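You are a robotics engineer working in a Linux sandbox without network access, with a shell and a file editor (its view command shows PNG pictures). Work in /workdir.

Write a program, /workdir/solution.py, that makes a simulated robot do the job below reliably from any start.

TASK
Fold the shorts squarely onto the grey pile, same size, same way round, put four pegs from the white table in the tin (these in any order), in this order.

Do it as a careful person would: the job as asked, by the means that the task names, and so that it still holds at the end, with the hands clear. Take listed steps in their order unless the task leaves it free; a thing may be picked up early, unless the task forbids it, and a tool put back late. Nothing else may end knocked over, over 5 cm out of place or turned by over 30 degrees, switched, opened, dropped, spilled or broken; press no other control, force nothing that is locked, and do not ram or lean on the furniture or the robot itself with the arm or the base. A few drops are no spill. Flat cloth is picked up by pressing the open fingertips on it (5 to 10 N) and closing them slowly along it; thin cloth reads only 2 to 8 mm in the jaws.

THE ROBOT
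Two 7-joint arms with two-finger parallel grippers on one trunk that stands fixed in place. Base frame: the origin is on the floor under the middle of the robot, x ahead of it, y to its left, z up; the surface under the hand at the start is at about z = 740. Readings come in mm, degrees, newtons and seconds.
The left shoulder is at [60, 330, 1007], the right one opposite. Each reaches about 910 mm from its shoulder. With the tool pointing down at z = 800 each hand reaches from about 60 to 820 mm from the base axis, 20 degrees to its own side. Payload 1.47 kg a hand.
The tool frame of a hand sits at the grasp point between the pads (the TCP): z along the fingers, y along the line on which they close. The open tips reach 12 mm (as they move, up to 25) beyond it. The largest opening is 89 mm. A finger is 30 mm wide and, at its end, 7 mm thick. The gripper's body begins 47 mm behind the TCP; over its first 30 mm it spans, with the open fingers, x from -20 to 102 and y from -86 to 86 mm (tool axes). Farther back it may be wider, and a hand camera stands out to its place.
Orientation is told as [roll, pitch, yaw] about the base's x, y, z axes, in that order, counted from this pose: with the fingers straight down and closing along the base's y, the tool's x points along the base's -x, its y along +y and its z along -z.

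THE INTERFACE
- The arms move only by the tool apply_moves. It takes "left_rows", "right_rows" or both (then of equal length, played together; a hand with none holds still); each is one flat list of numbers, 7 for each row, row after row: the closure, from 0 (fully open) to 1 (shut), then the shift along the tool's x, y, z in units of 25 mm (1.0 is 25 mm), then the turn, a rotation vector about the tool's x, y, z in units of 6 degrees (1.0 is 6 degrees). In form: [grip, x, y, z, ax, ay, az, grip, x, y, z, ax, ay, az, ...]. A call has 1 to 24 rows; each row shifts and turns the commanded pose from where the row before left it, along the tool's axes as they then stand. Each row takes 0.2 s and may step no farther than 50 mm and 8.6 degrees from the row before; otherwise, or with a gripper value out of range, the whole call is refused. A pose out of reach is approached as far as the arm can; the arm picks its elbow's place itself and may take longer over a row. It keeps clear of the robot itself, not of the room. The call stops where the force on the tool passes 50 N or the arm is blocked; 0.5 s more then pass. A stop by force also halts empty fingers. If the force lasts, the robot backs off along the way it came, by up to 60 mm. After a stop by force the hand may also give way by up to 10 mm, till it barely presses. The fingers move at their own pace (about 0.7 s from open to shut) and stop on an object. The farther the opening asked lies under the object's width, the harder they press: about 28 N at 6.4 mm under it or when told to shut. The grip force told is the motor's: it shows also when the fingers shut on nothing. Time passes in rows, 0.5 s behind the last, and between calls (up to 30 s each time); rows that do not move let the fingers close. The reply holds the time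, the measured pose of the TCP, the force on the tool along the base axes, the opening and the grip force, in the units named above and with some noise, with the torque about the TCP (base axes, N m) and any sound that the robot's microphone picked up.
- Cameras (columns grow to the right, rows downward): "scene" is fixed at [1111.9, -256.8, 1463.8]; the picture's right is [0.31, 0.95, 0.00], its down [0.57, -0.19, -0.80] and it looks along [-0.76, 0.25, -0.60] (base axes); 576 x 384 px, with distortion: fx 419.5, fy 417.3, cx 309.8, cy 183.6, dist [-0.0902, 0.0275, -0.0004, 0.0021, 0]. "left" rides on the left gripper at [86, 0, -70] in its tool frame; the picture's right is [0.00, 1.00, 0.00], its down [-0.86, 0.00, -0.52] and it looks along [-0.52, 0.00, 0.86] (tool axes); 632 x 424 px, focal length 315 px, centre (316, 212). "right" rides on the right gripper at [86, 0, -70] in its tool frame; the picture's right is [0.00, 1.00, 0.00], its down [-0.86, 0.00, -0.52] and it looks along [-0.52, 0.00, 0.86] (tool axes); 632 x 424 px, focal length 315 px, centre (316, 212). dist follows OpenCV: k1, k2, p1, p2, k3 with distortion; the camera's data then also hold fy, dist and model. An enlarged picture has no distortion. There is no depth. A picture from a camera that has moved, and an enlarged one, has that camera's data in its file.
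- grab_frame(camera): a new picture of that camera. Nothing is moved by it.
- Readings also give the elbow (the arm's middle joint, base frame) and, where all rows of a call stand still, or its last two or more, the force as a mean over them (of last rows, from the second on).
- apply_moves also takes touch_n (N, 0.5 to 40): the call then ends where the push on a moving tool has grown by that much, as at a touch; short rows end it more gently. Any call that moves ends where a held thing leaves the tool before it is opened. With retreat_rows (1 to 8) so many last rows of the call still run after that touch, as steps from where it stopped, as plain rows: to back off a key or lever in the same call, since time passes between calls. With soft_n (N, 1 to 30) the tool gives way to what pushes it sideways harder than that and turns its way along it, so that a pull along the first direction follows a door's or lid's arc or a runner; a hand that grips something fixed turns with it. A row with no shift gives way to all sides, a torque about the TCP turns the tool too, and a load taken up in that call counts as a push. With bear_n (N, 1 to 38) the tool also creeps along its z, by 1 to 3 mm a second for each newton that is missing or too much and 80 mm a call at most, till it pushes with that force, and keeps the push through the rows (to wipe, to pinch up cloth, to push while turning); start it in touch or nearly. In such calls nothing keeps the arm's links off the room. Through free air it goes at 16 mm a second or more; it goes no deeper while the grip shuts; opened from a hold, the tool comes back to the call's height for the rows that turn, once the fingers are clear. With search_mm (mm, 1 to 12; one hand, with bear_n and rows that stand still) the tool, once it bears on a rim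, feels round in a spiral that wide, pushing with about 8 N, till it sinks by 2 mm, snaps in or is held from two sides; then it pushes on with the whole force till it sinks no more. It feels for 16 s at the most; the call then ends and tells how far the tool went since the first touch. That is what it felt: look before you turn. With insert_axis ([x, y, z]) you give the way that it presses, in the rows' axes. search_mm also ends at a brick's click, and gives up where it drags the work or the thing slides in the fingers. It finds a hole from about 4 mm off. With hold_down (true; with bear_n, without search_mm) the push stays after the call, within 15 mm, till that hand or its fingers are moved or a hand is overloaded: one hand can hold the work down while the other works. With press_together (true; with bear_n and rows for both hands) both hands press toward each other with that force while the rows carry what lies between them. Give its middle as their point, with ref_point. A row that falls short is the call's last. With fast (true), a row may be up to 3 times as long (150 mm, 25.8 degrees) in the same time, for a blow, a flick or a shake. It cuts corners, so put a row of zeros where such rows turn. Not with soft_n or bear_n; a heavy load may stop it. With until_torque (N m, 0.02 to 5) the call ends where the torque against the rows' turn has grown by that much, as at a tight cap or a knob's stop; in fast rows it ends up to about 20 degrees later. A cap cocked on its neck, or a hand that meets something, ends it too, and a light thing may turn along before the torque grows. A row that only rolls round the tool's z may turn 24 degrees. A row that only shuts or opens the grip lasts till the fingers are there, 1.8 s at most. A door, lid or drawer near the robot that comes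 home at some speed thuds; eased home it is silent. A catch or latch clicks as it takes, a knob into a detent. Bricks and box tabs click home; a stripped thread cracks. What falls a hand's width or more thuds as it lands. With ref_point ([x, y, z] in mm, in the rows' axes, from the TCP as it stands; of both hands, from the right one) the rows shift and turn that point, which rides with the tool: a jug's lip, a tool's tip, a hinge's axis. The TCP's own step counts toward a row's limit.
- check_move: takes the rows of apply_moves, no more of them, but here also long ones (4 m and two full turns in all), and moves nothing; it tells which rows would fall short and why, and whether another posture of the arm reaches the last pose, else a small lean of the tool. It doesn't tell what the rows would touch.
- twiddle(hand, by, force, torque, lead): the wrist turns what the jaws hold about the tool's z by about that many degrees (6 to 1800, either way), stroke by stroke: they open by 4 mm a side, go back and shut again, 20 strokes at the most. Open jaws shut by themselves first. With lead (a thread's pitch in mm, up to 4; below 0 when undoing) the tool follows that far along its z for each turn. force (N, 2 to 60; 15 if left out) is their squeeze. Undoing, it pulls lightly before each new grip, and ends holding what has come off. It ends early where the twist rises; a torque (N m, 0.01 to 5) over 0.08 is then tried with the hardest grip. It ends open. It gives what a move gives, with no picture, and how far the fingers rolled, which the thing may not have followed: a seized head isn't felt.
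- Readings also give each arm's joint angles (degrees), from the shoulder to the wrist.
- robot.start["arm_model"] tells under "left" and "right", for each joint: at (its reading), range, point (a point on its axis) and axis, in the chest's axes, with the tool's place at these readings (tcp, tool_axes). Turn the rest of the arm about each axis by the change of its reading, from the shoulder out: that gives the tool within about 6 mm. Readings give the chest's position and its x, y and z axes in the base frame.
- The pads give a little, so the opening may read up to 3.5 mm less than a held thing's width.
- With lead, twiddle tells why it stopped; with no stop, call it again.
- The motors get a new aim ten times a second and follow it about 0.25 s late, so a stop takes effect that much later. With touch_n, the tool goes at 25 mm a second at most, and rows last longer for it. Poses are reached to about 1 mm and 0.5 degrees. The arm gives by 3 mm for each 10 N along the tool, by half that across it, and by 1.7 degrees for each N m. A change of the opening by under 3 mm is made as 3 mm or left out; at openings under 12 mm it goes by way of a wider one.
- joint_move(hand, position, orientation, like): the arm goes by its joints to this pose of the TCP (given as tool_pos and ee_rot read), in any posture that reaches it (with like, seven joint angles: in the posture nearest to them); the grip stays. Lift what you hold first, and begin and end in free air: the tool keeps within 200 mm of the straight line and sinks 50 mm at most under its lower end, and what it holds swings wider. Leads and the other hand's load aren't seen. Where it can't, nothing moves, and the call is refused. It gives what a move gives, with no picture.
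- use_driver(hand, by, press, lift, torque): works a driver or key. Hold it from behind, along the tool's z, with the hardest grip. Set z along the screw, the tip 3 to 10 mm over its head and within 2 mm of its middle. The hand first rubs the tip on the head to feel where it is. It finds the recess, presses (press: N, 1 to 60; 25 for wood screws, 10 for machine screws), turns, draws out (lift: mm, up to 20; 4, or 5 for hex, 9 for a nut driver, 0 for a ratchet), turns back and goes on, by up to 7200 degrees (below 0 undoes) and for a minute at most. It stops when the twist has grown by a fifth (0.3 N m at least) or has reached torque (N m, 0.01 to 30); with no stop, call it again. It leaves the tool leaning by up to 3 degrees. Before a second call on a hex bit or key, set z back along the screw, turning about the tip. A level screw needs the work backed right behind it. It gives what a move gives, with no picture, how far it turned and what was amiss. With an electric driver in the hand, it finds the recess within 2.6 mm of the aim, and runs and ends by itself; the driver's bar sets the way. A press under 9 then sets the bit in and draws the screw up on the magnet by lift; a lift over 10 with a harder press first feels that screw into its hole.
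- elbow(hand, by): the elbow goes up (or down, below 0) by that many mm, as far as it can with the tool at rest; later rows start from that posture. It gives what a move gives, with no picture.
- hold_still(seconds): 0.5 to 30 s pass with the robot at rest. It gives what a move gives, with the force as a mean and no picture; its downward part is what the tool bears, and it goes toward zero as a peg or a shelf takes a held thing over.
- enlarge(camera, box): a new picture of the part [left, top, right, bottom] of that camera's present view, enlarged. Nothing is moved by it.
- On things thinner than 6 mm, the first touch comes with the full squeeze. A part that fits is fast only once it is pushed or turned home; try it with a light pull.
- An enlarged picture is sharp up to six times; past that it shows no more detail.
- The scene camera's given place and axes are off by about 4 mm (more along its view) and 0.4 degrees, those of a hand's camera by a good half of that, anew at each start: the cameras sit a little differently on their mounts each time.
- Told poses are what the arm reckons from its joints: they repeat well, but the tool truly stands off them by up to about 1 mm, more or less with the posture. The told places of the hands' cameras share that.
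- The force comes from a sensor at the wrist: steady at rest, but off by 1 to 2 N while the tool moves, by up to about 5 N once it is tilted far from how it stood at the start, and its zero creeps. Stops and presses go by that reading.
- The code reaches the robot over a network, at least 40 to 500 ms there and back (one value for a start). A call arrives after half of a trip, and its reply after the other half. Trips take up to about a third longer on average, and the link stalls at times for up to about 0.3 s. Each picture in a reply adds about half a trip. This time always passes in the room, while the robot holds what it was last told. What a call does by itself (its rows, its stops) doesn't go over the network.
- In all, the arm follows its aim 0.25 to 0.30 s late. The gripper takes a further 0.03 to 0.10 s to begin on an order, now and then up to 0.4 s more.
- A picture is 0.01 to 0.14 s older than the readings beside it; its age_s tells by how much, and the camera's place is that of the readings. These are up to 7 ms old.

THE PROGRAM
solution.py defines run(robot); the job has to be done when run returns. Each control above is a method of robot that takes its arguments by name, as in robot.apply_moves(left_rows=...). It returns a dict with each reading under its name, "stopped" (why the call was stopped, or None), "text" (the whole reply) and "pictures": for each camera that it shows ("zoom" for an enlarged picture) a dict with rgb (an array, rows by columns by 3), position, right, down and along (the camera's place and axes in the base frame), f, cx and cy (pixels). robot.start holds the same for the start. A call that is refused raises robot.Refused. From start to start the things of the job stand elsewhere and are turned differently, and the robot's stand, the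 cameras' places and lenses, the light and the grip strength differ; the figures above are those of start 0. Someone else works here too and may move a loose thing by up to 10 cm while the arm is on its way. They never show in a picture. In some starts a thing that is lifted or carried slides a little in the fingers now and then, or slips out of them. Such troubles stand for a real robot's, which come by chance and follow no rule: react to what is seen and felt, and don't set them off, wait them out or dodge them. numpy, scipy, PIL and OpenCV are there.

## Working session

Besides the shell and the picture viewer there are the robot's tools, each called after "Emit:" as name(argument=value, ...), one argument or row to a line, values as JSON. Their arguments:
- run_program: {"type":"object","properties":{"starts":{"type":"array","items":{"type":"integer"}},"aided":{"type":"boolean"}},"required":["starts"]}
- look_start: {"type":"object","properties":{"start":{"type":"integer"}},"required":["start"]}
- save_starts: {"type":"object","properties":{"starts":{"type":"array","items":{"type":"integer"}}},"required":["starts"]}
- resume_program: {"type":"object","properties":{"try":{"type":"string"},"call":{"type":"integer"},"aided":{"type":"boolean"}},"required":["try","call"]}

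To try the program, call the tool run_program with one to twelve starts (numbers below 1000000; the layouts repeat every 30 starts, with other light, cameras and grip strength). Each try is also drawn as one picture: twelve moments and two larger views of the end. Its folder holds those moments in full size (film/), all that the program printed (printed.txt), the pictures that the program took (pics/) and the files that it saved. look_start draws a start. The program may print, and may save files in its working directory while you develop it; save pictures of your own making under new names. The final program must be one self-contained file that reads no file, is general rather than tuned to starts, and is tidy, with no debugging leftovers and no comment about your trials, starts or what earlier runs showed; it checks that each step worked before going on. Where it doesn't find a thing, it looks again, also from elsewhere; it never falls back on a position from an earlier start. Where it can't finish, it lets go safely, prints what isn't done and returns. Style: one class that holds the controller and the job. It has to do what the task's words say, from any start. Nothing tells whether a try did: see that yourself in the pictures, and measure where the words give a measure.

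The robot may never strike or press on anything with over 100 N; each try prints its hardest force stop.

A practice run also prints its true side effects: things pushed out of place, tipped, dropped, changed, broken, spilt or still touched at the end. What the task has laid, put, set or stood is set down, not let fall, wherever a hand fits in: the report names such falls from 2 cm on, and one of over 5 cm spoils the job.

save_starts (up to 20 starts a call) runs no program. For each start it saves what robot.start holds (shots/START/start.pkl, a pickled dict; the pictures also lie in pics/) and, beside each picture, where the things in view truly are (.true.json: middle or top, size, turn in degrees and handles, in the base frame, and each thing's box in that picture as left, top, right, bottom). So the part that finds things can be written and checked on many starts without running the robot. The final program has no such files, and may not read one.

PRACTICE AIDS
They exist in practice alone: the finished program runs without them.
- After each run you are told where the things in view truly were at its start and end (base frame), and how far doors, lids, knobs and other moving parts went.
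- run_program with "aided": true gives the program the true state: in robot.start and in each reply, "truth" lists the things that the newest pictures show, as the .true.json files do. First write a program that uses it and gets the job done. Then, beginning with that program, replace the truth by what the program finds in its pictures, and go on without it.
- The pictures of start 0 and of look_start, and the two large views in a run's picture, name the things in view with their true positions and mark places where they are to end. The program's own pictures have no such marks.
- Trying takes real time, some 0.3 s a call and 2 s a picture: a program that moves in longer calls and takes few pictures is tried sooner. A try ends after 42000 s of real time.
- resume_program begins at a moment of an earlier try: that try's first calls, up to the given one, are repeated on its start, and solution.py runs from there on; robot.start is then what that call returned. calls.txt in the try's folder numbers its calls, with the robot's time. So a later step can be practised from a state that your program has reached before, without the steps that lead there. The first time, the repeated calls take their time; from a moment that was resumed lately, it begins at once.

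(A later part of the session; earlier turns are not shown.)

View /workdir/tmp/a.png

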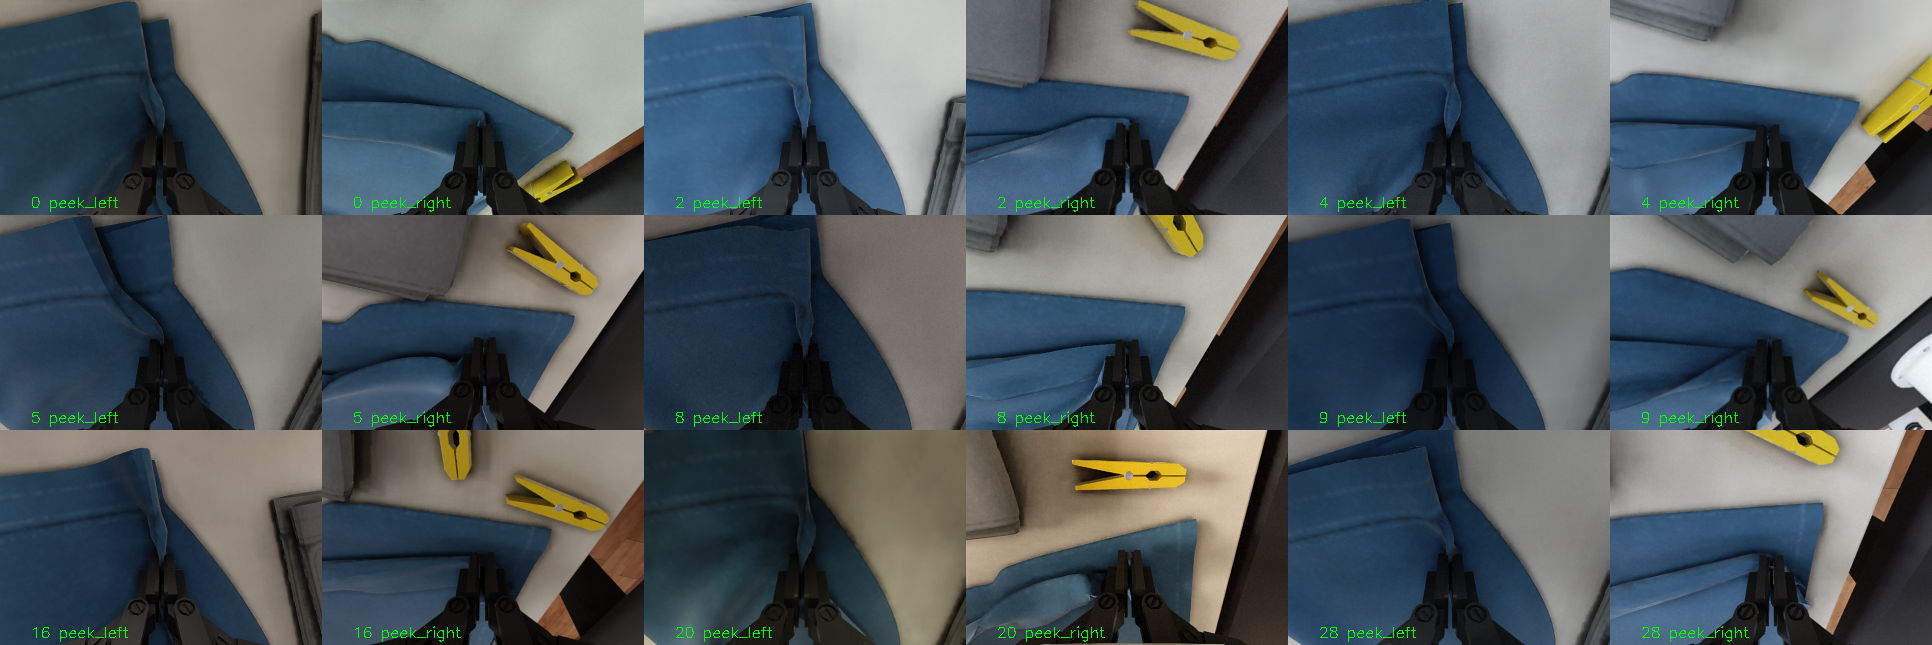

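```bash
cd /workdir; ls; ls runs | tail -30; wc -l src/*.py; cat src/sol.py
```

```text
dev
pics
runs
shots
solution.py
src
start0
tmp
010_start20
010_start23
010_start24
010_start27
010_start4
010_start5
011_start0
011_start10
011_start13
011_start14
011_start18
011_start19
011_start23
011_start29
011_start5
011_start7
011_start8
011_start9
012_start0
012_start13
012_start16
012_start2
012_start20
012_start24
012_start28
012_start29
012_start4
012_start5
012_start8
012_start9
    8 src/build.py
   87 src/fake.py
  794 src/sol.py
  733 src/sol_v1.py
   49 src/wrap.py
   42 src/x1.py
 1713 total
"""Folds the blue shorts onto the grey pile, then puts the four pegs in the tin.

Lengths are in mm and angles in degrees, in the robot's base frame. A pose is (TCP, tool axes).
"""
import itertools
import math
import re

import cv2
import numpy as np
from scipy.spatial.transform import Rotation

TABLE = 740.0
HANDS = ('left', 'right')
SHOULDER = {'left': np.array([60.0, 330.0, 1007.0]), 'right': np.array([60.0, -330.0, 1007.0])}
TOOL_DOWN = np.diag([-1.0, 1.0, -1.0])
UP = np.array([0.0, 0.0, 1.0])
OPEN = 89.0
WRIST_BEHIND = 247.0                      # from the TCP back to the last wrist joint
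WRIST_OFFSET = 76.0                       # from that joint across to the forearm
MAP_ORIGIN = np.array([0.0, -950.0])      # top views have one pixel for each mm
MAP_SIZE = (1150, 1750)
PEG_COUNT, PEG_HEIGHT = 4, 16.0
TIN_SIDE, TIN_HEIGHT, TIN_FLOOR = 120.0, 45.0, 4.0
PILE_TOP = TABLE + 33
PILE_SIZE = np.array([272.0, 310.0])      # crease to waistband, and across
PILE_SHAPE = np.array([(-130, 156), (139, 152), (130, -38), (96, -39), (62, -55), (61, -133), (48, -134),
                       (46, -150), (-31, -144), (-100, -135), (-135, -119)], float)


def turn(axis, angle):
    return Rotation.from_euler(axis, angle, degrees=True).as_matrix()


def aim(azimuth, lean=0.0):
    """Tool axes with the fingers leaning toward the azimuth and the camera on that side."""
    return Rotation.from_euler('zyz', [180, -lean, azimuth], degrees=True).as_matrix() @ TOOL_DOWN


def heading(azimuth):
    return np.array([math.cos(math.radians(azimuth)), math.sin(math.radians(azimuth)), 0.0])


def azimuth_of(vector):
    return math.degrees(math.atan2(vector[1], vector[0]))


def wrap(angle, period=360.0):
    return (angle + period / 2) % period - period / 2


def at_height(point, z):
    return np.array([point[0], point[1], z], float)


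def tip_offset(axes):
    """From the TCP to the lowest point of the fingertips."""
    return 25 * axes[:, 2] - 12 * np.clip(axes[2, 0] / 0.17, -1, 1) * axes[:, 0]


def tip_pose(tip, axes):
    return np.asarray(tip, float) - tip_offset(axes), axes


def stretch(hand, tcp, axes):
    """The distance from shoulder to wrist that a pose needs."""
    joint = tcp - WRIST_BEHIND * axes[:, 2] - SHOULDER[hand]
    along = joint @ axes[:, 2]
    return math.hypot(along, math.sqrt(max(joint @ joint - along ** 2, 0)) - WRIST_OFFSET)


def least_lean(hand, tip, azimuth):
    return next((lean for lean in range(0, 60, 2) if stretch(hand, *tip_pose(tip, aim(azimuth, lean))) < 636), 60)


def reachable(hand, point, axes, near=250.0, far=630.0):
    """The pose that holds the point between the fingertips, leaning as little as the arm allows."""
    point = np.asarray(point, float)
    ray = (point - SHOULDER[hand]) / np.linalg.norm(point - SHOULDER[hand])
    hinge = np.cross(axes[:, 2], ray)
    hinge /= np.linalg.norm(hinge)
    if stretch(hand, point - 22 * axes[:, 2], axes) > far:
        leans = np.arange(0, max(math.degrees(math.acos(axes[:, 2] @ ray)) - 17, 1))
    else:
        leans = -np.arange(50)
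    for lean in leans:
        leant = Rotation.from_rotvec(hinge * lean, degrees=True).as_matrix() @ axes
        if near <= stretch(hand, point - 22 * leant[:, 2], leant) <= far:
            break
    return point - 22 * leant[:, 2], leant


def outlines(mask, least_area):
    """Outlines of the patches in a top view as base-frame points, the largest first."""
    found = cv2.findContours(mask, cv2.RETR_EXTERNAL, cv2.CHAIN_APPROX_NONE)[0]
    found = sorted((c for c in found if cv2.contourArea(c) >= least_area), key=cv2.contourArea, reverse=True)
    return [c[:, 0] + MAP_ORIGIN for c in found]


def to_frame(points, centre, yaw):
    return (np.asarray(points, float)[..., :2] - centre[:2]) @ turn('z', yaw)[:2, :2]


def box_around(points, yaw):
    """The box at this yaw that holds an outline: centre, yaw, size and the outline itself."""
    local = to_frame(points, np.zeros(2), yaw)
    low, high = np.percentile(local, [0.5, 99.5], axis=0)
    return {'centre': turn('z', yaw)[:2, :2] @ (low + high) / 2, 'yaw': yaw, 'size': high - low, 'outline': points}


def square_yaw(points, around=0.0):
    """The yaw at which the straight parts of an outline run along the axes."""
    def sharpness(yaw):
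        local = to_frame(points, points.mean(axis=0), yaw)
        counts = [np.bincount((v - v.min()).astype(int)) for v in local.T]
        return sum((np.convolve(c, np.hanning(11)) ** 2).sum() for c in counts)
    return max(around + np.arange(-20, 20.1, 0.25), key=sharpness)


def place_in(box, x, y, z):
    return at_height(box['centre'], z) + turn('z', box['yaw']) @ [x, y, 0]


def box_distance(box, points):
    return np.linalg.norm(np.maximum(np.abs(to_frame(points, box['centre'], box['yaw'])) - box['size'] / 2, 0), axis=-1)


class Job:
    """The controller of both arms, what their cameras find, and the job itself."""

    def __init__(self, robot):
        self.robot = robot
        self.state = robot.start
        self.opening = {hand: OPEN for hand in HANDS}
        self.shorts = self.pile = self.tin = None
        self.in_tin = 0

    # ---------------------------------------------------------------- moving

    def tcp(self, hand):
        return np.array(self.state[hand + '_tool_pos'], float)

    def axes(self, hand):
        return Rotation.from_euler('xyz', self.state[hand + '_ee_rot'], degrees=True).as_matrix() @ TOOL_DOWN

    def tip(self, hand):
        return self.tcp(hand) + tip_offset(self.axes(hand))

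    def gap(self, hand):
        return self.state[hand + '_finger_gap']

    def force(self, hand):
        return np.array(self.state[hand + '_ft_force'], float)

    def shifted(self, hand, shift):
        axes = self.axes(hand)
        return reachable(hand, self.tcp(hand) + 22 * axes[:, 2] + shift, axes, 190, 640)

    def go(self, *keys, step=47.0, carrying=False, **options):
        """Moves through key poses; True if nothing stopped the hands or kept them short.

        A key maps hands to (TCP, axes, opening), cut short or with None for what stays as it is,
        and may ask under 'rows' for at least that many rows.
        """
        hands = [hand for hand in HANDS if any(hand in key for key in keys)]
        way = [{hand: (self.tcp(hand), self.axes(hand), self.opening[hand]) for hand in hands}]
        for key in keys:
            spans, count = {}, key.get('rows', 1)
            for hand, begin in way[-1].items():
                end = [old if new is None else new for old, new in itertools.zip_longest(begin, key.get(hand, ()))]
                shift, spin = end[0] - begin[0], Rotation.from_matrix(begin[1].T @ end[1]).as_rotvec()
                spans[hand] = (*begin, shift, spin, end[2] - begin[2])
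                count = max(count, np.linalg.norm(shift) / step, math.degrees(np.linalg.norm(spin)) / 8.2)
            for part in np.linspace(0, 1, math.ceil(count) + 1)[1:]:
                way.append({hand: (tcp + part * shift, axes @ Rotation.from_rotvec(part * spin).as_matrix(),
                                   opening + part * change)
                            for hand, (tcp, axes, opening, shift, spin, change) in spans.items()})
        while len(way) > 1:
            batch = way[:25]
            self.state = self.robot.apply_moves(**{hand + '_rows': self.rows(hand, batch) for hand in hands}, **options)
            stop = self.state['stopped'] or ''
            row = re.search(r'row (\d+)', stop)
            done = min(int(row.group(1)), len(batch) - 1) if row else len(batch) - 1
            self.opening.update({hand: batch[done][hand][2] for hand in hands})
            if 'left the tool' in stop and not carrying:
                here = {hand: (self.tcp(hand), self.axes(hand)) for hand in hands}
                return self.go(here, *way[done:], step=step, **options)
            if stop or self.shortfall() > 12:
                return False
            way = way[done:]
        return True

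    @staticmethod
    def rows(hand, way):
        numbers = []
        for before, after in zip(way, way[1:]):
            (tcp, axes, _), (next_tcp, next_axes, opening) = before[hand], after[hand]
            spin = Rotation.from_matrix(axes.T @ next_axes).as_rotvec(degrees=True)
            numbers += [np.clip(1 - opening / OPEN, 0, 1), *axes.T @ (next_tcp - tcp) / 25, *spin / 6]
        return [float(number) for number in numbers]

    def shortfall(self):
        notes = ' '.join(str(value) for name, value in self.state.items() if 'reach' in name)
        return max(map(float, re.findall(r'short by ([0-9.]+) mm', notes)), default=0.0)

    def swing(self, hand, tcp, axes, elbow_out=0.0):
        """Joint move to a pose, in a posture with the elbow high and the wrist far from its limits."""
        side = 1 if hand == 'right' else -1
        bearing = azimuth_of(tcp - SHOULDER[hand])
        spin = wrap(azimuth_of(axes[:, 1]) + 90 - bearing)
        posture = [side * bearing - 0.8 * elbow_out, 25 + 0.3 * elbow_out, elbow_out, 100, -0.5 * elbow_out, 70,
                   -side * spin]
        orientation = Rotation.from_matrix(axes @ TOOL_DOWN).as_euler('xyz', degrees=True)
        try:
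            self.state = self.robot.joint_move(hand=hand, position=tcp.tolist(), orientation=orientation.tolist(),
                                               like=posture)
        except self.robot.Refused:
            return False
        return np.linalg.norm(self.tcp(hand) - tcp) < 10

    def travel(self, hand, tcp, axes, elbow_out=0.0):
        """Takes a hand through free air to a pose, by a joint move or else in a straight line."""
        return self.swing(hand, tcp, axes, elbow_out) or self.go({hand: (tcp, axes)})

    def pinch(self, grips, opening, force, rows, inner_stays):
        """Presses the open fingertips on the cloth and closes them along it; grips: hand -> (middle, axes)."""
        above = {hand: (*tip_pose(middle + 4 * UP, axes), opening) for hand, (middle, axes) in grips.items()}
        if not self.go(above, step=25):
            return False
        still = {hand: () for hand in grips}
        self.go({**still, 'rows': 4}, bear_n=force)
        slide = opening / 2 - 3 if inner_stays else 0
        shut = {hand: (self.tcp(hand) + slide * axes[:, 1], None, 0.0) for hand, (_, axes) in grips.items()}
        self.go({**shut, 'rows': rows}, still, bear_n=force)
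        return True

    # ---------------------------------------------------------------- seeing

    def look(self, camera):
        return self.sort_pixels(self.robot.grab_frame(camera=camera)['pictures'][camera], camera)

    def sort_pixels(self, picture, camera):
        """A view: the camera's geometry and a mask for each colour that matters."""
        lens = np.array([[picture['f'], 0, picture['cx'] - 0.5],
                         [0, picture.get('fy', picture['f']), picture['cy'] - 0.5], [0, 0, 1]])
        rgb = np.asarray(picture['rgb'], np.uint8)
        if picture.get('dist') is not None:
            rgb = cv2.undistort(rgb, lens, np.array(picture['dist'], float))
        rgb = cv2.GaussianBlur(rgb, (0, 0), 0.8).astype(np.float32) + 1
        clear = np.ones(rgb.shape[:2], np.uint8)
        if camera in HANDS:
            for finger in self.finger_shapes(self.gap(camera)):
                pixels = finger @ lens.T
                cv2.fillConvexPoly(clear, cv2.convexHull((pixels[:, :2] / pixels[:, 2:]).astype(np.int32)), 0)
        level = rgb.mean(axis=2)
        plain = (np.ptp(rgb, axis=2) < 0.25 * level) & (clear > 0)
        pale = plain & (level >= np.percentile(level[plain], 70)) if plain.any() else level > 0
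        white = np.median(rgb[pale], axis=0)
        red, green, blue = np.moveaxis(rgb / white, 2, 0)
        level = (red + green + blue) / 3
        masks = {'blue': (blue > 1.35 * red) & (green > 1.1 * red) & (blue - red > 0.1),
                 'yellow': (green > 1.9 * blue) & (red > 1.9 * blue) & (green > 0.72 * red) & (green > 0.3),
                 'red': (red > 2.0 * green) & (red > 2.0 * blue) & (red > 0.2),
                 'plain': (np.ptp(rgb / white, axis=2) < 0.25 * level) & (level > 0.12) & (clear > 0)}
        view = {name: mask.astype(np.uint8) * 255 for name, mask in masks.items()}
        view['clear'], view['level'] = clear * 255, np.log(level)
        view['matrix'] = lens @ np.array([picture['right'], picture['down'], picture['along']], float)
        view['position'] = np.array(picture['position'], float)
        return view

    @staticmethod
    def finger_shapes(gap):
        """The corners of both fingers with their linkage, in the axes of the hand's camera."""
        camera = np.array([[0, 1, 0], [-0.857, 0, -0.515], [-0.515, 0, 0.857]])
        tip = 26 - 14 * (gap / OPEN) ** 2
        levels = ((tip, 16, 9), (tip - 45, 17, 16), (-40, 20, 30))
        for side in (1, -1):
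            corners = [(x * half, side * (gap / 2 + y), z) for z, half, thick in levels
                       for x in (1, -1) for y in (-2, thick)]
            yield (np.array(corners) - [86, 0, -70]) @ camera.T

    @staticmethod
    def warp(view, image, z):
        """An image of a view as it would look from straight above if all of it lay at height z."""
        plane = np.column_stack([(1, 0, 0), (0, 1, 0), at_height(MAP_ORIGIN, z) - view['position']])
        return cv2.warpPerspective(image, view['matrix'] @ plane, MAP_SIZE,
                                   flags=cv2.INTER_LINEAR | cv2.WARP_INVERSE_MAP)

    def top_view(self, view, mask, z):
        return (self.warp(view, mask, z) > 127).astype(np.uint8)

    def solids(self, view, colour, height):
        """Boxes round the footprints of the upright things of one colour that stand on the table."""
        mask = cv2.morphologyEx(view[colour], cv2.MORPH_CLOSE, np.ones((3, 3), np.uint8))
        boxes = []
        for contour in cv2.findContours(mask, cv2.RETR_EXTERNAL, cv2.CHAIN_APPROX_SIMPLE)[0]:
            if cv2.contourArea(contour) < 25:
                continue
            patch = cv2.fillConvexPoly(np.zeros_like(mask), cv2.convexHull(contour), 255)
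            rim = (cv2.dilate(patch, np.ones((15, 15), np.uint8)) > patch) & (view['clear'] > 0)
            if (view['plain'] | view['blue'])[rim].sum() < 0.35 * 255 * rim.sum():
                continue
            base = self.top_view(view, patch, TABLE + 2) & self.top_view(view, patch, TABLE + height - 2)
            for outline in outlines(base, 150)[:1]:
< truncated lines 351-578 >
...           y, z = width * math.cos(arc), width * (math.sin(arc) + 1 - math.cos(arc)) / 2
            else:
                y, z = (1 - phase) * (width - short[hand]), (2 - phase) * width + (phase - 1) * 18
            if hand == 'left':
                lean, last_angle = lean * (1 - phase / 2), -10
            else:
                lean, last_angle = np.interp(phase, [0, 0.6, 1.1, 1.8], [lean, 45, 40, 0]), -angle
                x += slack * np.clip((phase - 0.5) / 1.2, 0, 1)
            spin = (last_angle - angle) * np.clip((phase - 0.8) / 1.1, 0, 1)
            axes = turn('z', yaw + angle) @ turn('y', -lean) @ aim(spin)
            return reachable(hand, place_in(self.shorts, x, y, TABLE + 2 + z), axes, far=635)

        phases = [*np.linspace(0, 1, 13)[1:], *np.linspace(1, 2, 15)[1:]]
        for part in (phases[:12], phases[12:20], phases[20:]):
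            if not self.go(*[{hand: flap(hand, phase) for hand in HANDS} for phase in part], carrying=True):
                raise RuntimeError('the first fold was interrupted')
        self.peek('left', 'right')
        away = {'left': 35 * heading(yaw - 90), 'right': 35 * heading(yaw - grips['right'][0] - 90)}
        self.go({hand: (None, None, 30.0) for hand in HANDS},
                *[{hand: self.shifted(hand, away[hand] + rise * UP) for hand in HANDS} for rise in (3, 70)], step=25)

    # ---------------------------------------------------------------- second fold: across, onto the pile

    def measure_for_pile(self):
        """Finds the half-folded shorts and the pile to their right; returns the shorts' box."""
        spots = {'left': place_in(self.shorts, 240, -150, 0), 'right': place_in(self.shorts, 270, -470, 0)}
        for height in (340, 380, 420):
            for hand in ('right', 'left'):
                self.travel(hand, *self.look_pose(hand, spots[hand], -90, height)[:2], elbow_out=20)
            self.go({hand: (None, None, OPEN) for hand in HANDS})
            views = [self.look(hand) for hand in HANDS]
            outline = self.cloth_outline(views, TABLE + 10)
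            self.pile = self.find_pile(views[1:], spots['right'], self.shorts['yaw'], 130) or self.pile
            if outline is not None and self.pile:
                return box_around(outline, square_yaw(outline, self.shorts['yaw']))
            rough = self.find_pile([self.look('scene')], spots['right'], self.shorts['yaw'], 300)
            spots['right'] = rough['centre'] if rough else spots['right'] + [40, -30, 0]
        raise RuntimeError('the grey pile was not found')

    def take_crease(self, half, drop, opening):
        """Pinches all layers with both hands, on the line that lies this far from the waistband."""
        x = half['size'][0] / 2 - drop
        straight = np.median([self.edges(half, x + further)[1] for further in (30, 60, 90, 120)])
        right = self.edges(half, x)[0] + 34
        across = {'left': max(straight - 25, right + 200), 'right': right}
        azimuth = half['yaw'] - 90
        spots = {hand: place_in(half, x, across[hand], TABLE + 6) for hand in HANDS}
        grips = {hand: (spots[hand], aim(azimuth, least_lean(hand, spots[hand], azimuth))) for hand in HANDS}
        for attempt in range(3):
            self.go({hand: (*tip_pose(spot + 45 * UP, axes), opening) for hand, (spot, axes) in grips.items()})
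            if self.pinch(grips, opening, 9 + 2 * attempt, 10, False) and min(map(self.gap, HANDS)) > 6.5:
                return straight - across['left']
            self.go({hand: (None, None, opening) for hand in HANDS})
        raise RuntimeError('the half-folded shorts could not be pinched up')

    def fold_onto_pile(self):
        half = self.measure_for_pile()
        opening = 78.0
        drop, pleat = self.pile['size'][0] - 2, opening / 2 - 5
        hang = drop - pleat
        inset = self.take_crease(half, drop, opening)
        tips = {hand: self.tip(hand) for hand in HANDS}
        span = np.linalg.norm(tips['left'] - tips['right']) + 4
        lifts = [{hand: reachable(hand, tips[hand] + rise * UP, aim(half['yaw'] - 90)) for hand in HANDS}
                 for rise in (60, hang + 75)]
        if not self.go(*lifts, step=30, carrying=True):
            raise RuntimeError('the shorts slipped from the fingers')

        def laying(left_to_lay, rise, shift, least_slant=0.0):
            """Both hands while so much cloth still hangs; the crease slants where the left arm is short."""
            frame = turn('z', self.pile['yaw'])
            x = pleat + self.V.get('dx', 10) - self.pile['size'][0] / 2 + left_to_lay + shift
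            foot = place_in(self.pile, x, self.pile['size'][1] / 2 - self.V.get('dy', 6) - inset, PILE_TOP + 1)
            for slant in np.arange(least_slant, 50):
                sine, cosine = math.sin(math.radians(slant)), math.cos(math.radians(slant))
                line = frame @ [-sine, cosine, 0]
                left = foot + left_to_lay * (sine * line + cosine * UP) + rise * UP
                if np.linalg.norm((left - SHOULDER['left'])[:2]) < 860:
                    break
            axes = aim(self.pile['yaw'] + slant - 90, slant)
            return {'left': reachable('left', left, axes, far=635),
                    'right': reachable('right', left + span * (sine * UP - cosine * line), axes, far=625)}, slant

        self.go({**laying(hang, 35, -110)[0], 'rows': 12}, carrying=True)
        views = [self.look(hand) for hand in HANDS]
        self.pile = self.find_pile(views, self.pile['centre'], self.pile['yaw'], 110) or self.pile
        lead = -10
        over, slant = laying(hang, 30, lead)
        keys = [laying(rest, np.interp(rest, [0, 40, hang], [22, 5, 0]), lead * rest / hang,
                       slant * (rest / hang) ** 1.5)[0] for rest in np.linspace(hang, 0, 15)]
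        if not (self.go({**over, 'rows': 6}, {'rows': 4}, carrying=True) and self.go(*keys, carrying=True)):
            raise RuntimeError('laying the shorts on the pile was interrupted')
        back = -heading(self.pile['yaw'])
        self.go({**{hand: (self.tcp(hand) + 8 * back, None, 32.0) for hand in HANDS}, 'rows': 2},
                *[{hand: self.shifted(hand, 65 * back + rise * UP) for hand in HANDS} for rise in (5, 80)], step=25)

    def misfit(self):
        """How far the shorts reach past the pile's near, right, far and left edge."""
        self.go({'left': (*reachable('left', place_in(self.shorts, 150, 100, TABLE + 220), aim(-45)), OPEN),
                 'right': self.look_pose('right', self.pile['centre'], -90, 350)})
        outline = self.cloth_outline([self.look('right')], PILE_TOP + 10)
        if outline is None:
            return np.full(4, np.inf)
        local = to_frame(outline, self.pile['centre'], self.pile['yaw'])
        return np.concatenate([-local.min(axis=0), local.max(axis=0)]) - np.tile(self.pile['size'] / 2, 2)

    # ---------------------------------------------------------------- pegs

    def loose_pegs(self, view):
        self.tin = self.find_tin(view) or self.tin
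        return [peg for peg in self.find_pegs(view) if not self.tin or box_distance(self.tin, peg['centre']) > 0]

    def park(self, hand):
        side = 1 if hand == 'left' else -1
        if side * self.tcp(hand)[1] < 400 or self.tcp(hand)[2] < TABLE + 200:
            self.travel(hand, *reachable(hand, [400, side * 520, TABLE + 290], aim(side * 30, 15)))

    def grip_azimuth(self, hand, point, yaw):
        """Of the two ways along this yaw, the one that points away from the shoulder."""
        bearing = azimuth_of(point[:2] - SHOULDER[hand][:2])
        return bearing + wrap(yaw - bearing, 180)

    def hover(self, hand, pose, opening):
        """Goes to a pose; close to its own shoulder the arm gets there only with the elbow turned out."""
        if np.linalg.norm(pose[0] - self.tcp(hand)) > 130 or (pose[1] * self.axes(hand)).sum() < 2:
            self.swing(hand, *pose, elbow_out=np.interp(stretch(hand, *pose), [150, 230, 300], [80, 50, 0]))
        self.go({hand: (*pose, opening)})

    def pick_peg(self, hand, peg):
        """Looks at a peg from close above, grips it across its middle and lifts it."""
        height = 130
        for _ in range(4):
            axes = aim(self.grip_azimuth(hand, peg['centre'], peg['yaw']), 0 if height < 200 else 12)
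            self.hover(hand, reachable(hand, at_height(peg['centre'], TABLE + height), axes, near=200), 60.0)
            nearest = min(self.loose_pegs(self.look(hand)), default=None,
                          key=lambda other: np.linalg.norm(other['centre'] - peg['centre']))
            if nearest is None:
                height = 300
                continue
            moved, peg = np.linalg.norm(nearest['centre'] - peg['centre']), nearest
            if moved < 40 and peg['whole'] and height < 200:
                break
            height = 130
        else:
            return False
        facing = azimuth_of(self.axes(hand)[:, 0])
        azimuth = facing + wrap(peg['yaw'] - facing, 180)
        tilt = sum(14 * side for side in (1, -1)
                   if box_distance(self.pile, peg['centre'] + side * 60 * heading(azimuth + 90)[:2]) < 15)
        tcp, axes = reachable(hand, at_height(peg['centre'], TABLE + 6), aim(azimuth) @ turn('x', tilt), near=185)
        back, slope = -axes[:, 2], np.abs(axes[2, :2]).sum()
        self.go({hand: (tcp + 70 * back, axes, 36.0)}, {hand: (tcp + 22 * back,)})
        self.go({hand: (tcp + 20 * slope * back,)}, step=5, touch_n=6)
        if np.linalg.norm(self.tcp(hand) - tcp) < 7 + 20 * slope:
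            self.go({hand: (tcp + 10 * slope * back, None, 0.0), 'rows': 3})
        self.go({hand: (tcp + 50 * back,)}, {hand: (tcp + 50 * back + 80 * UP,)}, carrying=True)
        return self.holds_peg(hand)

    def holds_peg(self, hand):
        return self.opening[hand] == 0 and 8 < self.gap(hand) < 30

    def set_down(self, hand, spot, yaw, clearance):
        """Lowers the held peg onto the spot until it touches, and lets go; False if it never got there."""
        tcp, axes = reachable(hand, spot + 6 * UP, aim(self.grip_azimuth(hand, spot, yaw)), near=185)
        if not self.go({hand: (tcp + (clearance + 45) * UP, axes)}, {hand: (tcp + clearance * UP,)}, carrying=True):
            return False
        for depth, step in ((6, 5), (-6, 2)):
            if not self.go({hand: (tcp + depth * UP,)}, step=step, carrying=True, touch_n=4):
                break
        landed = self.tcp(hand)[2] - tcp[2] < PEG_HEIGHT + 4
        if landed:
            self.go({hand: (None, None, self.gap(hand) + 12)})
        self.go({hand: (at_height(self.tcp(hand), tcp[2] + 120),)})
        return landed

    def lay_aside(self, hand, pegs):
        """Lays the held peg on a free spot in the middle of the table; returns where it lies."""
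        others = [peg['centre'] for peg in pegs] + ([self.tin['centre']] if self.tin else [])
        spots = [place_in(self.shorts, x, y - 0.6 * self.shorts['centre'][1], TABLE)
                 for y in (0, 70) for x in (110, 210, 310)]
        spot = max(spots, key=lambda s: min([95] + [np.linalg.norm(s[:2] - other) for other in others]))
        self.travel(hand, *reachable(hand, spot + 120 * UP, aim(self.grip_azimuth(hand, spot, 0))))
        self.set_down(hand, spot, 0, 14)
        return {'centre': spot[:2], 'yaw': 0.0}

    def put_in_tin(self):
        """Lays the held peg in the tin: two side by side on its floor, the next two across them."""
        layer, side = divmod(self.in_tin % PEG_COUNT, 2)
        for offset in (19, 12):
            self.locate_tin(90 * layer)
            if not self.holds_peg('left'):
                return
            yaw = wrap(self.tin['yaw'], 90) + 90 * layer
            spot = at_height(self.tin['centre'], TABLE + TIN_FLOOR + layer * PEG_HEIGHT)
            spot += (1 - 2 * side) * offset * heading(yaw + 90)
            if self.set_down('left', spot, yaw, TABLE + TIN_HEIGHT + 6 - spot[2]):
                self.in_tin += 1
                return

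    def scan(self, hand, spots, pegs):
        """Adds to the pegs those that the hand sees lying loose round some spots on the table."""
        for x, y in spots:
            spot = place_in(self.shorts, x, y, 0)
            azimuth = azimuth_of(spot - SHOULDER[hand]) + (45 if hand == 'left' else 0)
            self.travel(hand, *self.look_pose(hand, spot, azimuth, 330)[:2])
            pegs += [peg for peg in self.loose_pegs(self.look(hand))
                     if all(np.linalg.norm(peg['centre'] - other['centre']) > 30 for other in pegs)]

    def gather_pegs(self):
        """The left hand fills the tin; the right hand first passes over the pegs that only it can reach."""
        for attempt in range(4):
            pegs = []
            self.park('left')
            self.scan('right', [(120, -420), (150, -130), (480, -330)][:3 if attempt else 1], pegs)
            for number, peg in enumerate(pegs):
                left, right = (np.linalg.norm(peg['centre'] - SHOULDER[hand][:2]) for hand in HANDS)
                if (left > 690 or right < 210) and self.pick_peg('right', peg):
                    pegs[number] = self.lay_aside('right', pegs)
            self.park('right')
            self.scan('left', [(220, 300), (480, 150)][:2 if attempt else 1], pegs)
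            for peg in pegs:
                if np.linalg.norm(peg['centre'] - SHOULDER['left'][:2]) < 780 and self.pick_peg('left', peg):
                    self.put_in_tin()
                    if self.holds_peg('left'):
                        self.lay_aside('left', pegs)
            self.locate_tin()
            if self.in_tin >= PEG_COUNT and not self.loose_pegs(self.look('left')):
                return
        raise RuntimeError(f'only {self.in_tin} of {PEG_COUNT} pegs are in the tin')

    # ---------------------------------------------------------------- the job

    def let_go(self):
        """Lowers whatever a hand still holds until it touches, opens, and lifts both hands clear."""
        holding = [hand for hand in HANDS if self.opening[hand] == 0 and self.gap(hand) > 1.2]
        if holding:
            self.go({hand: self.shifted(hand, (TABLE + 10 - self.tip(hand)[2]) * UP) for hand in holding},
                    step=6, touch_n=5)
            self.go({hand: (None, None, 34.0) for hand in holding})
        self.go({hand: self.shifted(hand, max(TABLE + 150 - self.tip(hand)[2], 0) * UP) for hand in HANDS})

    V = {}

    def peek(self, *cameras):
        for camera in cameras:
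            self.robot.grab_frame(camera=camera)

    def run(self):
        try:
            self.survey()
            self.free_shorts()
            self.fold_lengthwise()
            self.fold_onto_pile()
            print('misfit', self.misfit().round())
            if self.V.get('pegs', True):
                self.gather_pegs()
        except RuntimeError as trouble:
            print('Not done:', trouble)
            self.let_go()


def run(robot):
    Job(robot).run()
```

```bash
cd /workdir; sed -n 295,470p src/sol.py
```

```text
        boxes = []
        for contour in cv2.findContours(mask, cv2.RETR_EXTERNAL, cv2.CHAIN_APPROX_SIMPLE)[0]:
            if cv2.contourArea(contour) < 25:
                continue
            patch = cv2.fillConvexPoly(np.zeros_like(mask), cv2.convexHull(contour), 255)
            rim = (cv2.dilate(patch, np.ones((15, 15), np.uint8)) > patch) & (view['clear'] > 0)
            if (view['plain'] | view['blue'])[rim].sum() < 0.35 * 255 * rim.sum():
                continue
            base = self.top_view(view, patch, TABLE + 2) & self.top_view(view, patch, TABLE + height - 2)
            for outline in outlines(base, 150)[:1]:
                centre, size, yaw = cv2.minAreaRect(outline.astype(np.float32))
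                if size[0] < size[1]:
                    size, yaw = size[::-1], yaw + 90
                left, top, width, depth = cv2.boundingRect(contour)
                whole = min(left, top) > 0 and left + width < mask.shape[1] and top + depth < mask.shape[0]
                boxes.append({'centre': np.array(centre), 'size': np.array(size), 'yaw': wrap(yaw, 180),
                              'outline': outline, 'whole': whole})
        return boxes

    def find_tin(self, view):
        tins = [box for box in self.solids(view, 'red', TIN_HEIGHT) if 100 < box['size'][1] <= box['size'][0] < 140]
        return min(tins, key=lambda box: box['size'][0] - box['size'][1], default=None)

    def find_pegs(self, view):
        pegs = [box for box in self.solids(view, 'yellow', PEG_HEIGHT) if 30 < box['size'][0] < 160]
        for peg in pegs:
            moments = cv2.moments(peg['outline'].astype(np.float32))
            peg['whole'] &= bool(58 < peg['size'][0] < 90 and peg['size'][1] > 13)
            peg['yaw'] = azimuth_of((moments['mu20'] - moments['mu02'], 2 * moments['mu11'])) / 2
        return pegs

    def cloth_outline(self, views, z):
        mask = np.maximum.reduce([self.top_view(view, view['blue'], z) for view in views])
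        parts = outlines(cv2.morphologyEx(mask, cv2.MORPH_OPEN, np.ones((3, 3), np.uint8)), 8000)
        return np.vstack(parts) if parts else None

    def find_flat_shorts(self, views):
        """The spread shorts: a frame on the middle of the hem, x toward the waistband, and their outline."""
        outline = self.cloth_outline(views, TABLE + 5)
        if outline is None:
            return None
        yaw = 0.0
        for _ in range(3):
            hem = [outline[np.argmax(outline @ heading(yaw + side)[:2])] for side in (135, -135)]
            waist = [outline[np.argmax(outline @ heading(yaw + side)[:2])] for side in (30, -30)]
            centre = np.mean(hem, axis=0)
            axis = np.mean(waist, axis=0) - centre
            yaw = azimuth_of(axis)
        width, length = np.linalg.norm(hem[0] - hem[1]), np.linalg.norm(axis)
        return {'centre': centre, 'yaw': yaw, 'outline': outline, 'hem': hem, 'length': length, 'width': width,
                'whole': 590 < width < 680 and 440 < length < 520 and 340 < np.linalg.norm(waist[0] - waist[1]) < 450}

    @staticmethod
    def edges(frame, x):
        """The least and the greatest y of an outline at this x, both in its own frame."""
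        local = to_frame(frame['outline'], frame['centre'], frame['yaw'])
        across = local[np.argsort(np.abs(local[:, 0] - x))[:40], 1]
        return across.min(), across.max()

    def find_pile(self, views, centre, yaw, reach):
        """Fits the outline of folded shorts to the steps from grey to white, within reach of a guess."""
        points, normals = [], []
        for begin, end in zip(PILE_SHAPE, np.roll(PILE_SHAPE, -1, axis=0)):
            length = np.linalg.norm(end - begin)
            points += list(np.linspace(begin, end, int(length / 9) + 3)[1:-1])
            normals += [(end - begin)[::-1] * [-1, 1] / length] * (len(points) - len(normals))
        points, normals = np.array(points), np.array(normals)
        maps = []
        for view in views:
            level = cv2.blur(self.warp(view, view['level'], PILE_TOP - 4), (3, 3))
            plain = self.top_view(view, view['plain'], PILE_TOP - 4)
            maps.append(np.where(cv2.erode(plain, np.ones((3, 3), np.uint8)), level, np.nan))

        def fit(centres, angle, band):
            back = turn('z', -angle)[:2, :2]
            cells = [np.clip(np.rint((points + side * band * normals) @ back + centres[:, None] - MAP_ORIGIN).astype(int),
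                             0, np.array(MAP_SIZE) - 1).T for side in (1, -1)]
            steps = [level[cells[0][1], cells[0][0]] - level[cells[1][1], cells[1][0]] for level in maps]
            scores = np.nan_to_num(np.clip(np.fmax.reduce(steps), -0.1, 0.3)).mean(axis=0) / 0.3
            return scores.max(), angle, centres[scores.argmax()]

        for span, pitch, swivel, band in ((reach, 10, 4, 9), (12, 3, 1, 5), (3, 1, 0.3, 3)):
            steps = np.arange(-span, span + 1, pitch)
            centres = np.asarray(centre[:2]) + np.array(list(itertools.product(steps, steps)))
            score, yaw, centre = max((fit(centres, yaw + k * swivel, band) for k in range(-4, 5)), key=lambda f: f[0])
        return {'centre': centre, 'yaw': yaw, 'size': PILE_SIZE, 'score': score} if score > 0.2 else None

    @staticmethod
    def look_pose(hand, point, azimuth, height=340.0):
        """A pose from which the hand's camera sees the table round the point, clear of the fingers."""
        return (*reachable(hand, at_height(point, TABLE + height) - 25 * heading(azimuth), aim(azimuth, 22)), OPEN)

    def survey(self):
        """Finds the spread shorts and the tin from above."""
        start = [self.sort_pixels(picture, camera) for camera, picture in self.robot.start['pictures'].items()]
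        outline = self.cloth_outline(start, TABLE + 5)
        middle = np.array([500.0, 0.0]) if outline is None else (outline.min(axis=0) + outline.max(axis=0)) / 2
        for height in (340, 340, 400, 440):
            poses = {'right': self.look_pose('right', middle + [0, -270], -90, height),
                     'left': self.look_pose('left', middle + [0, 270], 90, height)}
            for hand in [hand for hand in poses if not self.swing(hand, *poses[hand][:2])]:
                self.travel(hand, *poses[hand][:2])
            views = [self.look(hand) for hand in HANDS]
            self.shorts = self.find_flat_shorts(views)
            self.tin = self.find_tin(views[0]) or self.tin
            if self.shorts and self.shorts['whole']:
                return
            outline = self.cloth_outline(views + [self.look('scene')], TABLE + 5)
            if outline is not None:
                middle = (outline.min(axis=0) + outline.max(axis=0)) / 2
        raise RuntimeError('the shorts were not found lying flat')

    def locate_tin(self, turned=0.0):
        """Brings the left hand over the tin, turned by so much against its sides, and measures it anew."""
        guess = self.tin['centre'] if self.tin else place_in(self.shorts, 260, 380, 0)
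        for height in (190, 260, 340, 400):
            azimuth = self.grip_azimuth('left', guess, wrap(self.tin['yaw'], 90) + turned if self.tin else 0)
            self.travel('left', *self.look_pose('left', guess, azimuth, height)[:2])
            tin = self.find_tin(self.look('left'))
            if tin and tin['whole']:
                self.tin = tin
                return
            rough = tin or self.find_tin(self.look('scene'))
            guess = rough['centre'] if rough else guess
        raise RuntimeError('the tin was not found')

    # ---------------------------------------------------------------- freeing the cloth from the tin

    def touches_tin(self):
        return bool(self.tin) and box_distance(self.tin, self.shorts['outline']).min() < 7

    def draw_tin_off(self, home):
        """Pins the cloth down, tips the tin toward it and draws it off, then stands it 30 mm beside its home."""
        self.locate_tin()
        outline, yaw = self.shorts['outline'], self.shorts['yaw']
        caught = outline[np.argmin(box_distance(self.tin, outline))]
        lengthwise = yaw + wrap(self.tin['yaw'] - yaw, 90)
        along, outward, axes = heading(lengthwise), heading(lengthwise + 90), aim(lengthwise)
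        pivot = at_height(self.tin['centre'], TABLE + 2) - (TIN_SIDE / 2 - 1) * outward
        pivot += np.clip((caught - self.tin['centre']) @ along[:2], -30, 30) * along
        wall = tip_pose(pivot + 20 * UP, axes)[0]
        pin = place_in(self.shorts, to_frame(caught, self.shorts['centre'], yaw)[0] + self.V.get('px', 10), 45, TABLE + 6)
        pinning = aim(yaw + 75, max(35, least_lean('right', pin, yaw + 75)))
        self.travel('right', *tip_pose(pin + 70 * UP, pinning), elbow_out=30)
        self.go({'left': (wall + 32 * UP, axes, 24.0), 'right': (*tip_pose(pin + 20 * UP, pinning), self.V.get('pg', 45.0))})
        if self.go({'left': (wall,), 'right': tip_pose(pin, pinning)}, step=6, touch_n=8):
            self.go({'left': (None, None, 0.0)})
        if 1 < self.gap('left') < 8:
            self.go({'right': (), 'rows': 4}, bear_n=self.V.get('hf', 28), hold_down=True)
            lift, roll = self.V.get('lift', 40), self.V.get('roll', 45)

            def tipped(angle, shift):
                tilt = Rotation.from_rotvec(angle * along, degrees=True).as_matrix()
                return {'left': (pivot + tilt @ (wall - pivot) + lift * UP + shift, tilt @ axes)}

            self.go(tipped(0, -4 * outward), carrying=True)
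            for force in (18, 24, 30):
                self.go(tipped(roll, 5 * outward), carrying=True)
                if self.go(tipped(roll, 65 * outward), step=10, carrying=True, touch_n=force):
                    break
                self.go(tipped(roll, 25 * outward), tipped(-10, 25 * outward), tipped(roll, 25 * outward), carrying=True)
            taut = np.linalg.norm(self.force('left')) > 5
            aside = at_height(home - self.tin['centre'], 0) + (0 if taut else 30) * outward
            self.go(tipped(0, aside), {'left': (wall + aside + 6 * UP,)}, carrying=True)
            self.go({'left': (wall + aside - 3 * UP,)}, step=3, carrying=True, touch_n=3)
        self.go({'left': (None, None, 24.0)})
        self.go({hand: (self.tcp(hand) + 90 * UP,) for hand in HANDS})

    def free_shorts(self):
        """A tin that stands on the edge of the cloth catches it and would be dragged along."""
        home = self.tin['centre'] if self.tin else None
        for _ in range(3):
            if not self.touches_tin():
                return
            self.draw_tin_off(home)
            self.survey()
```

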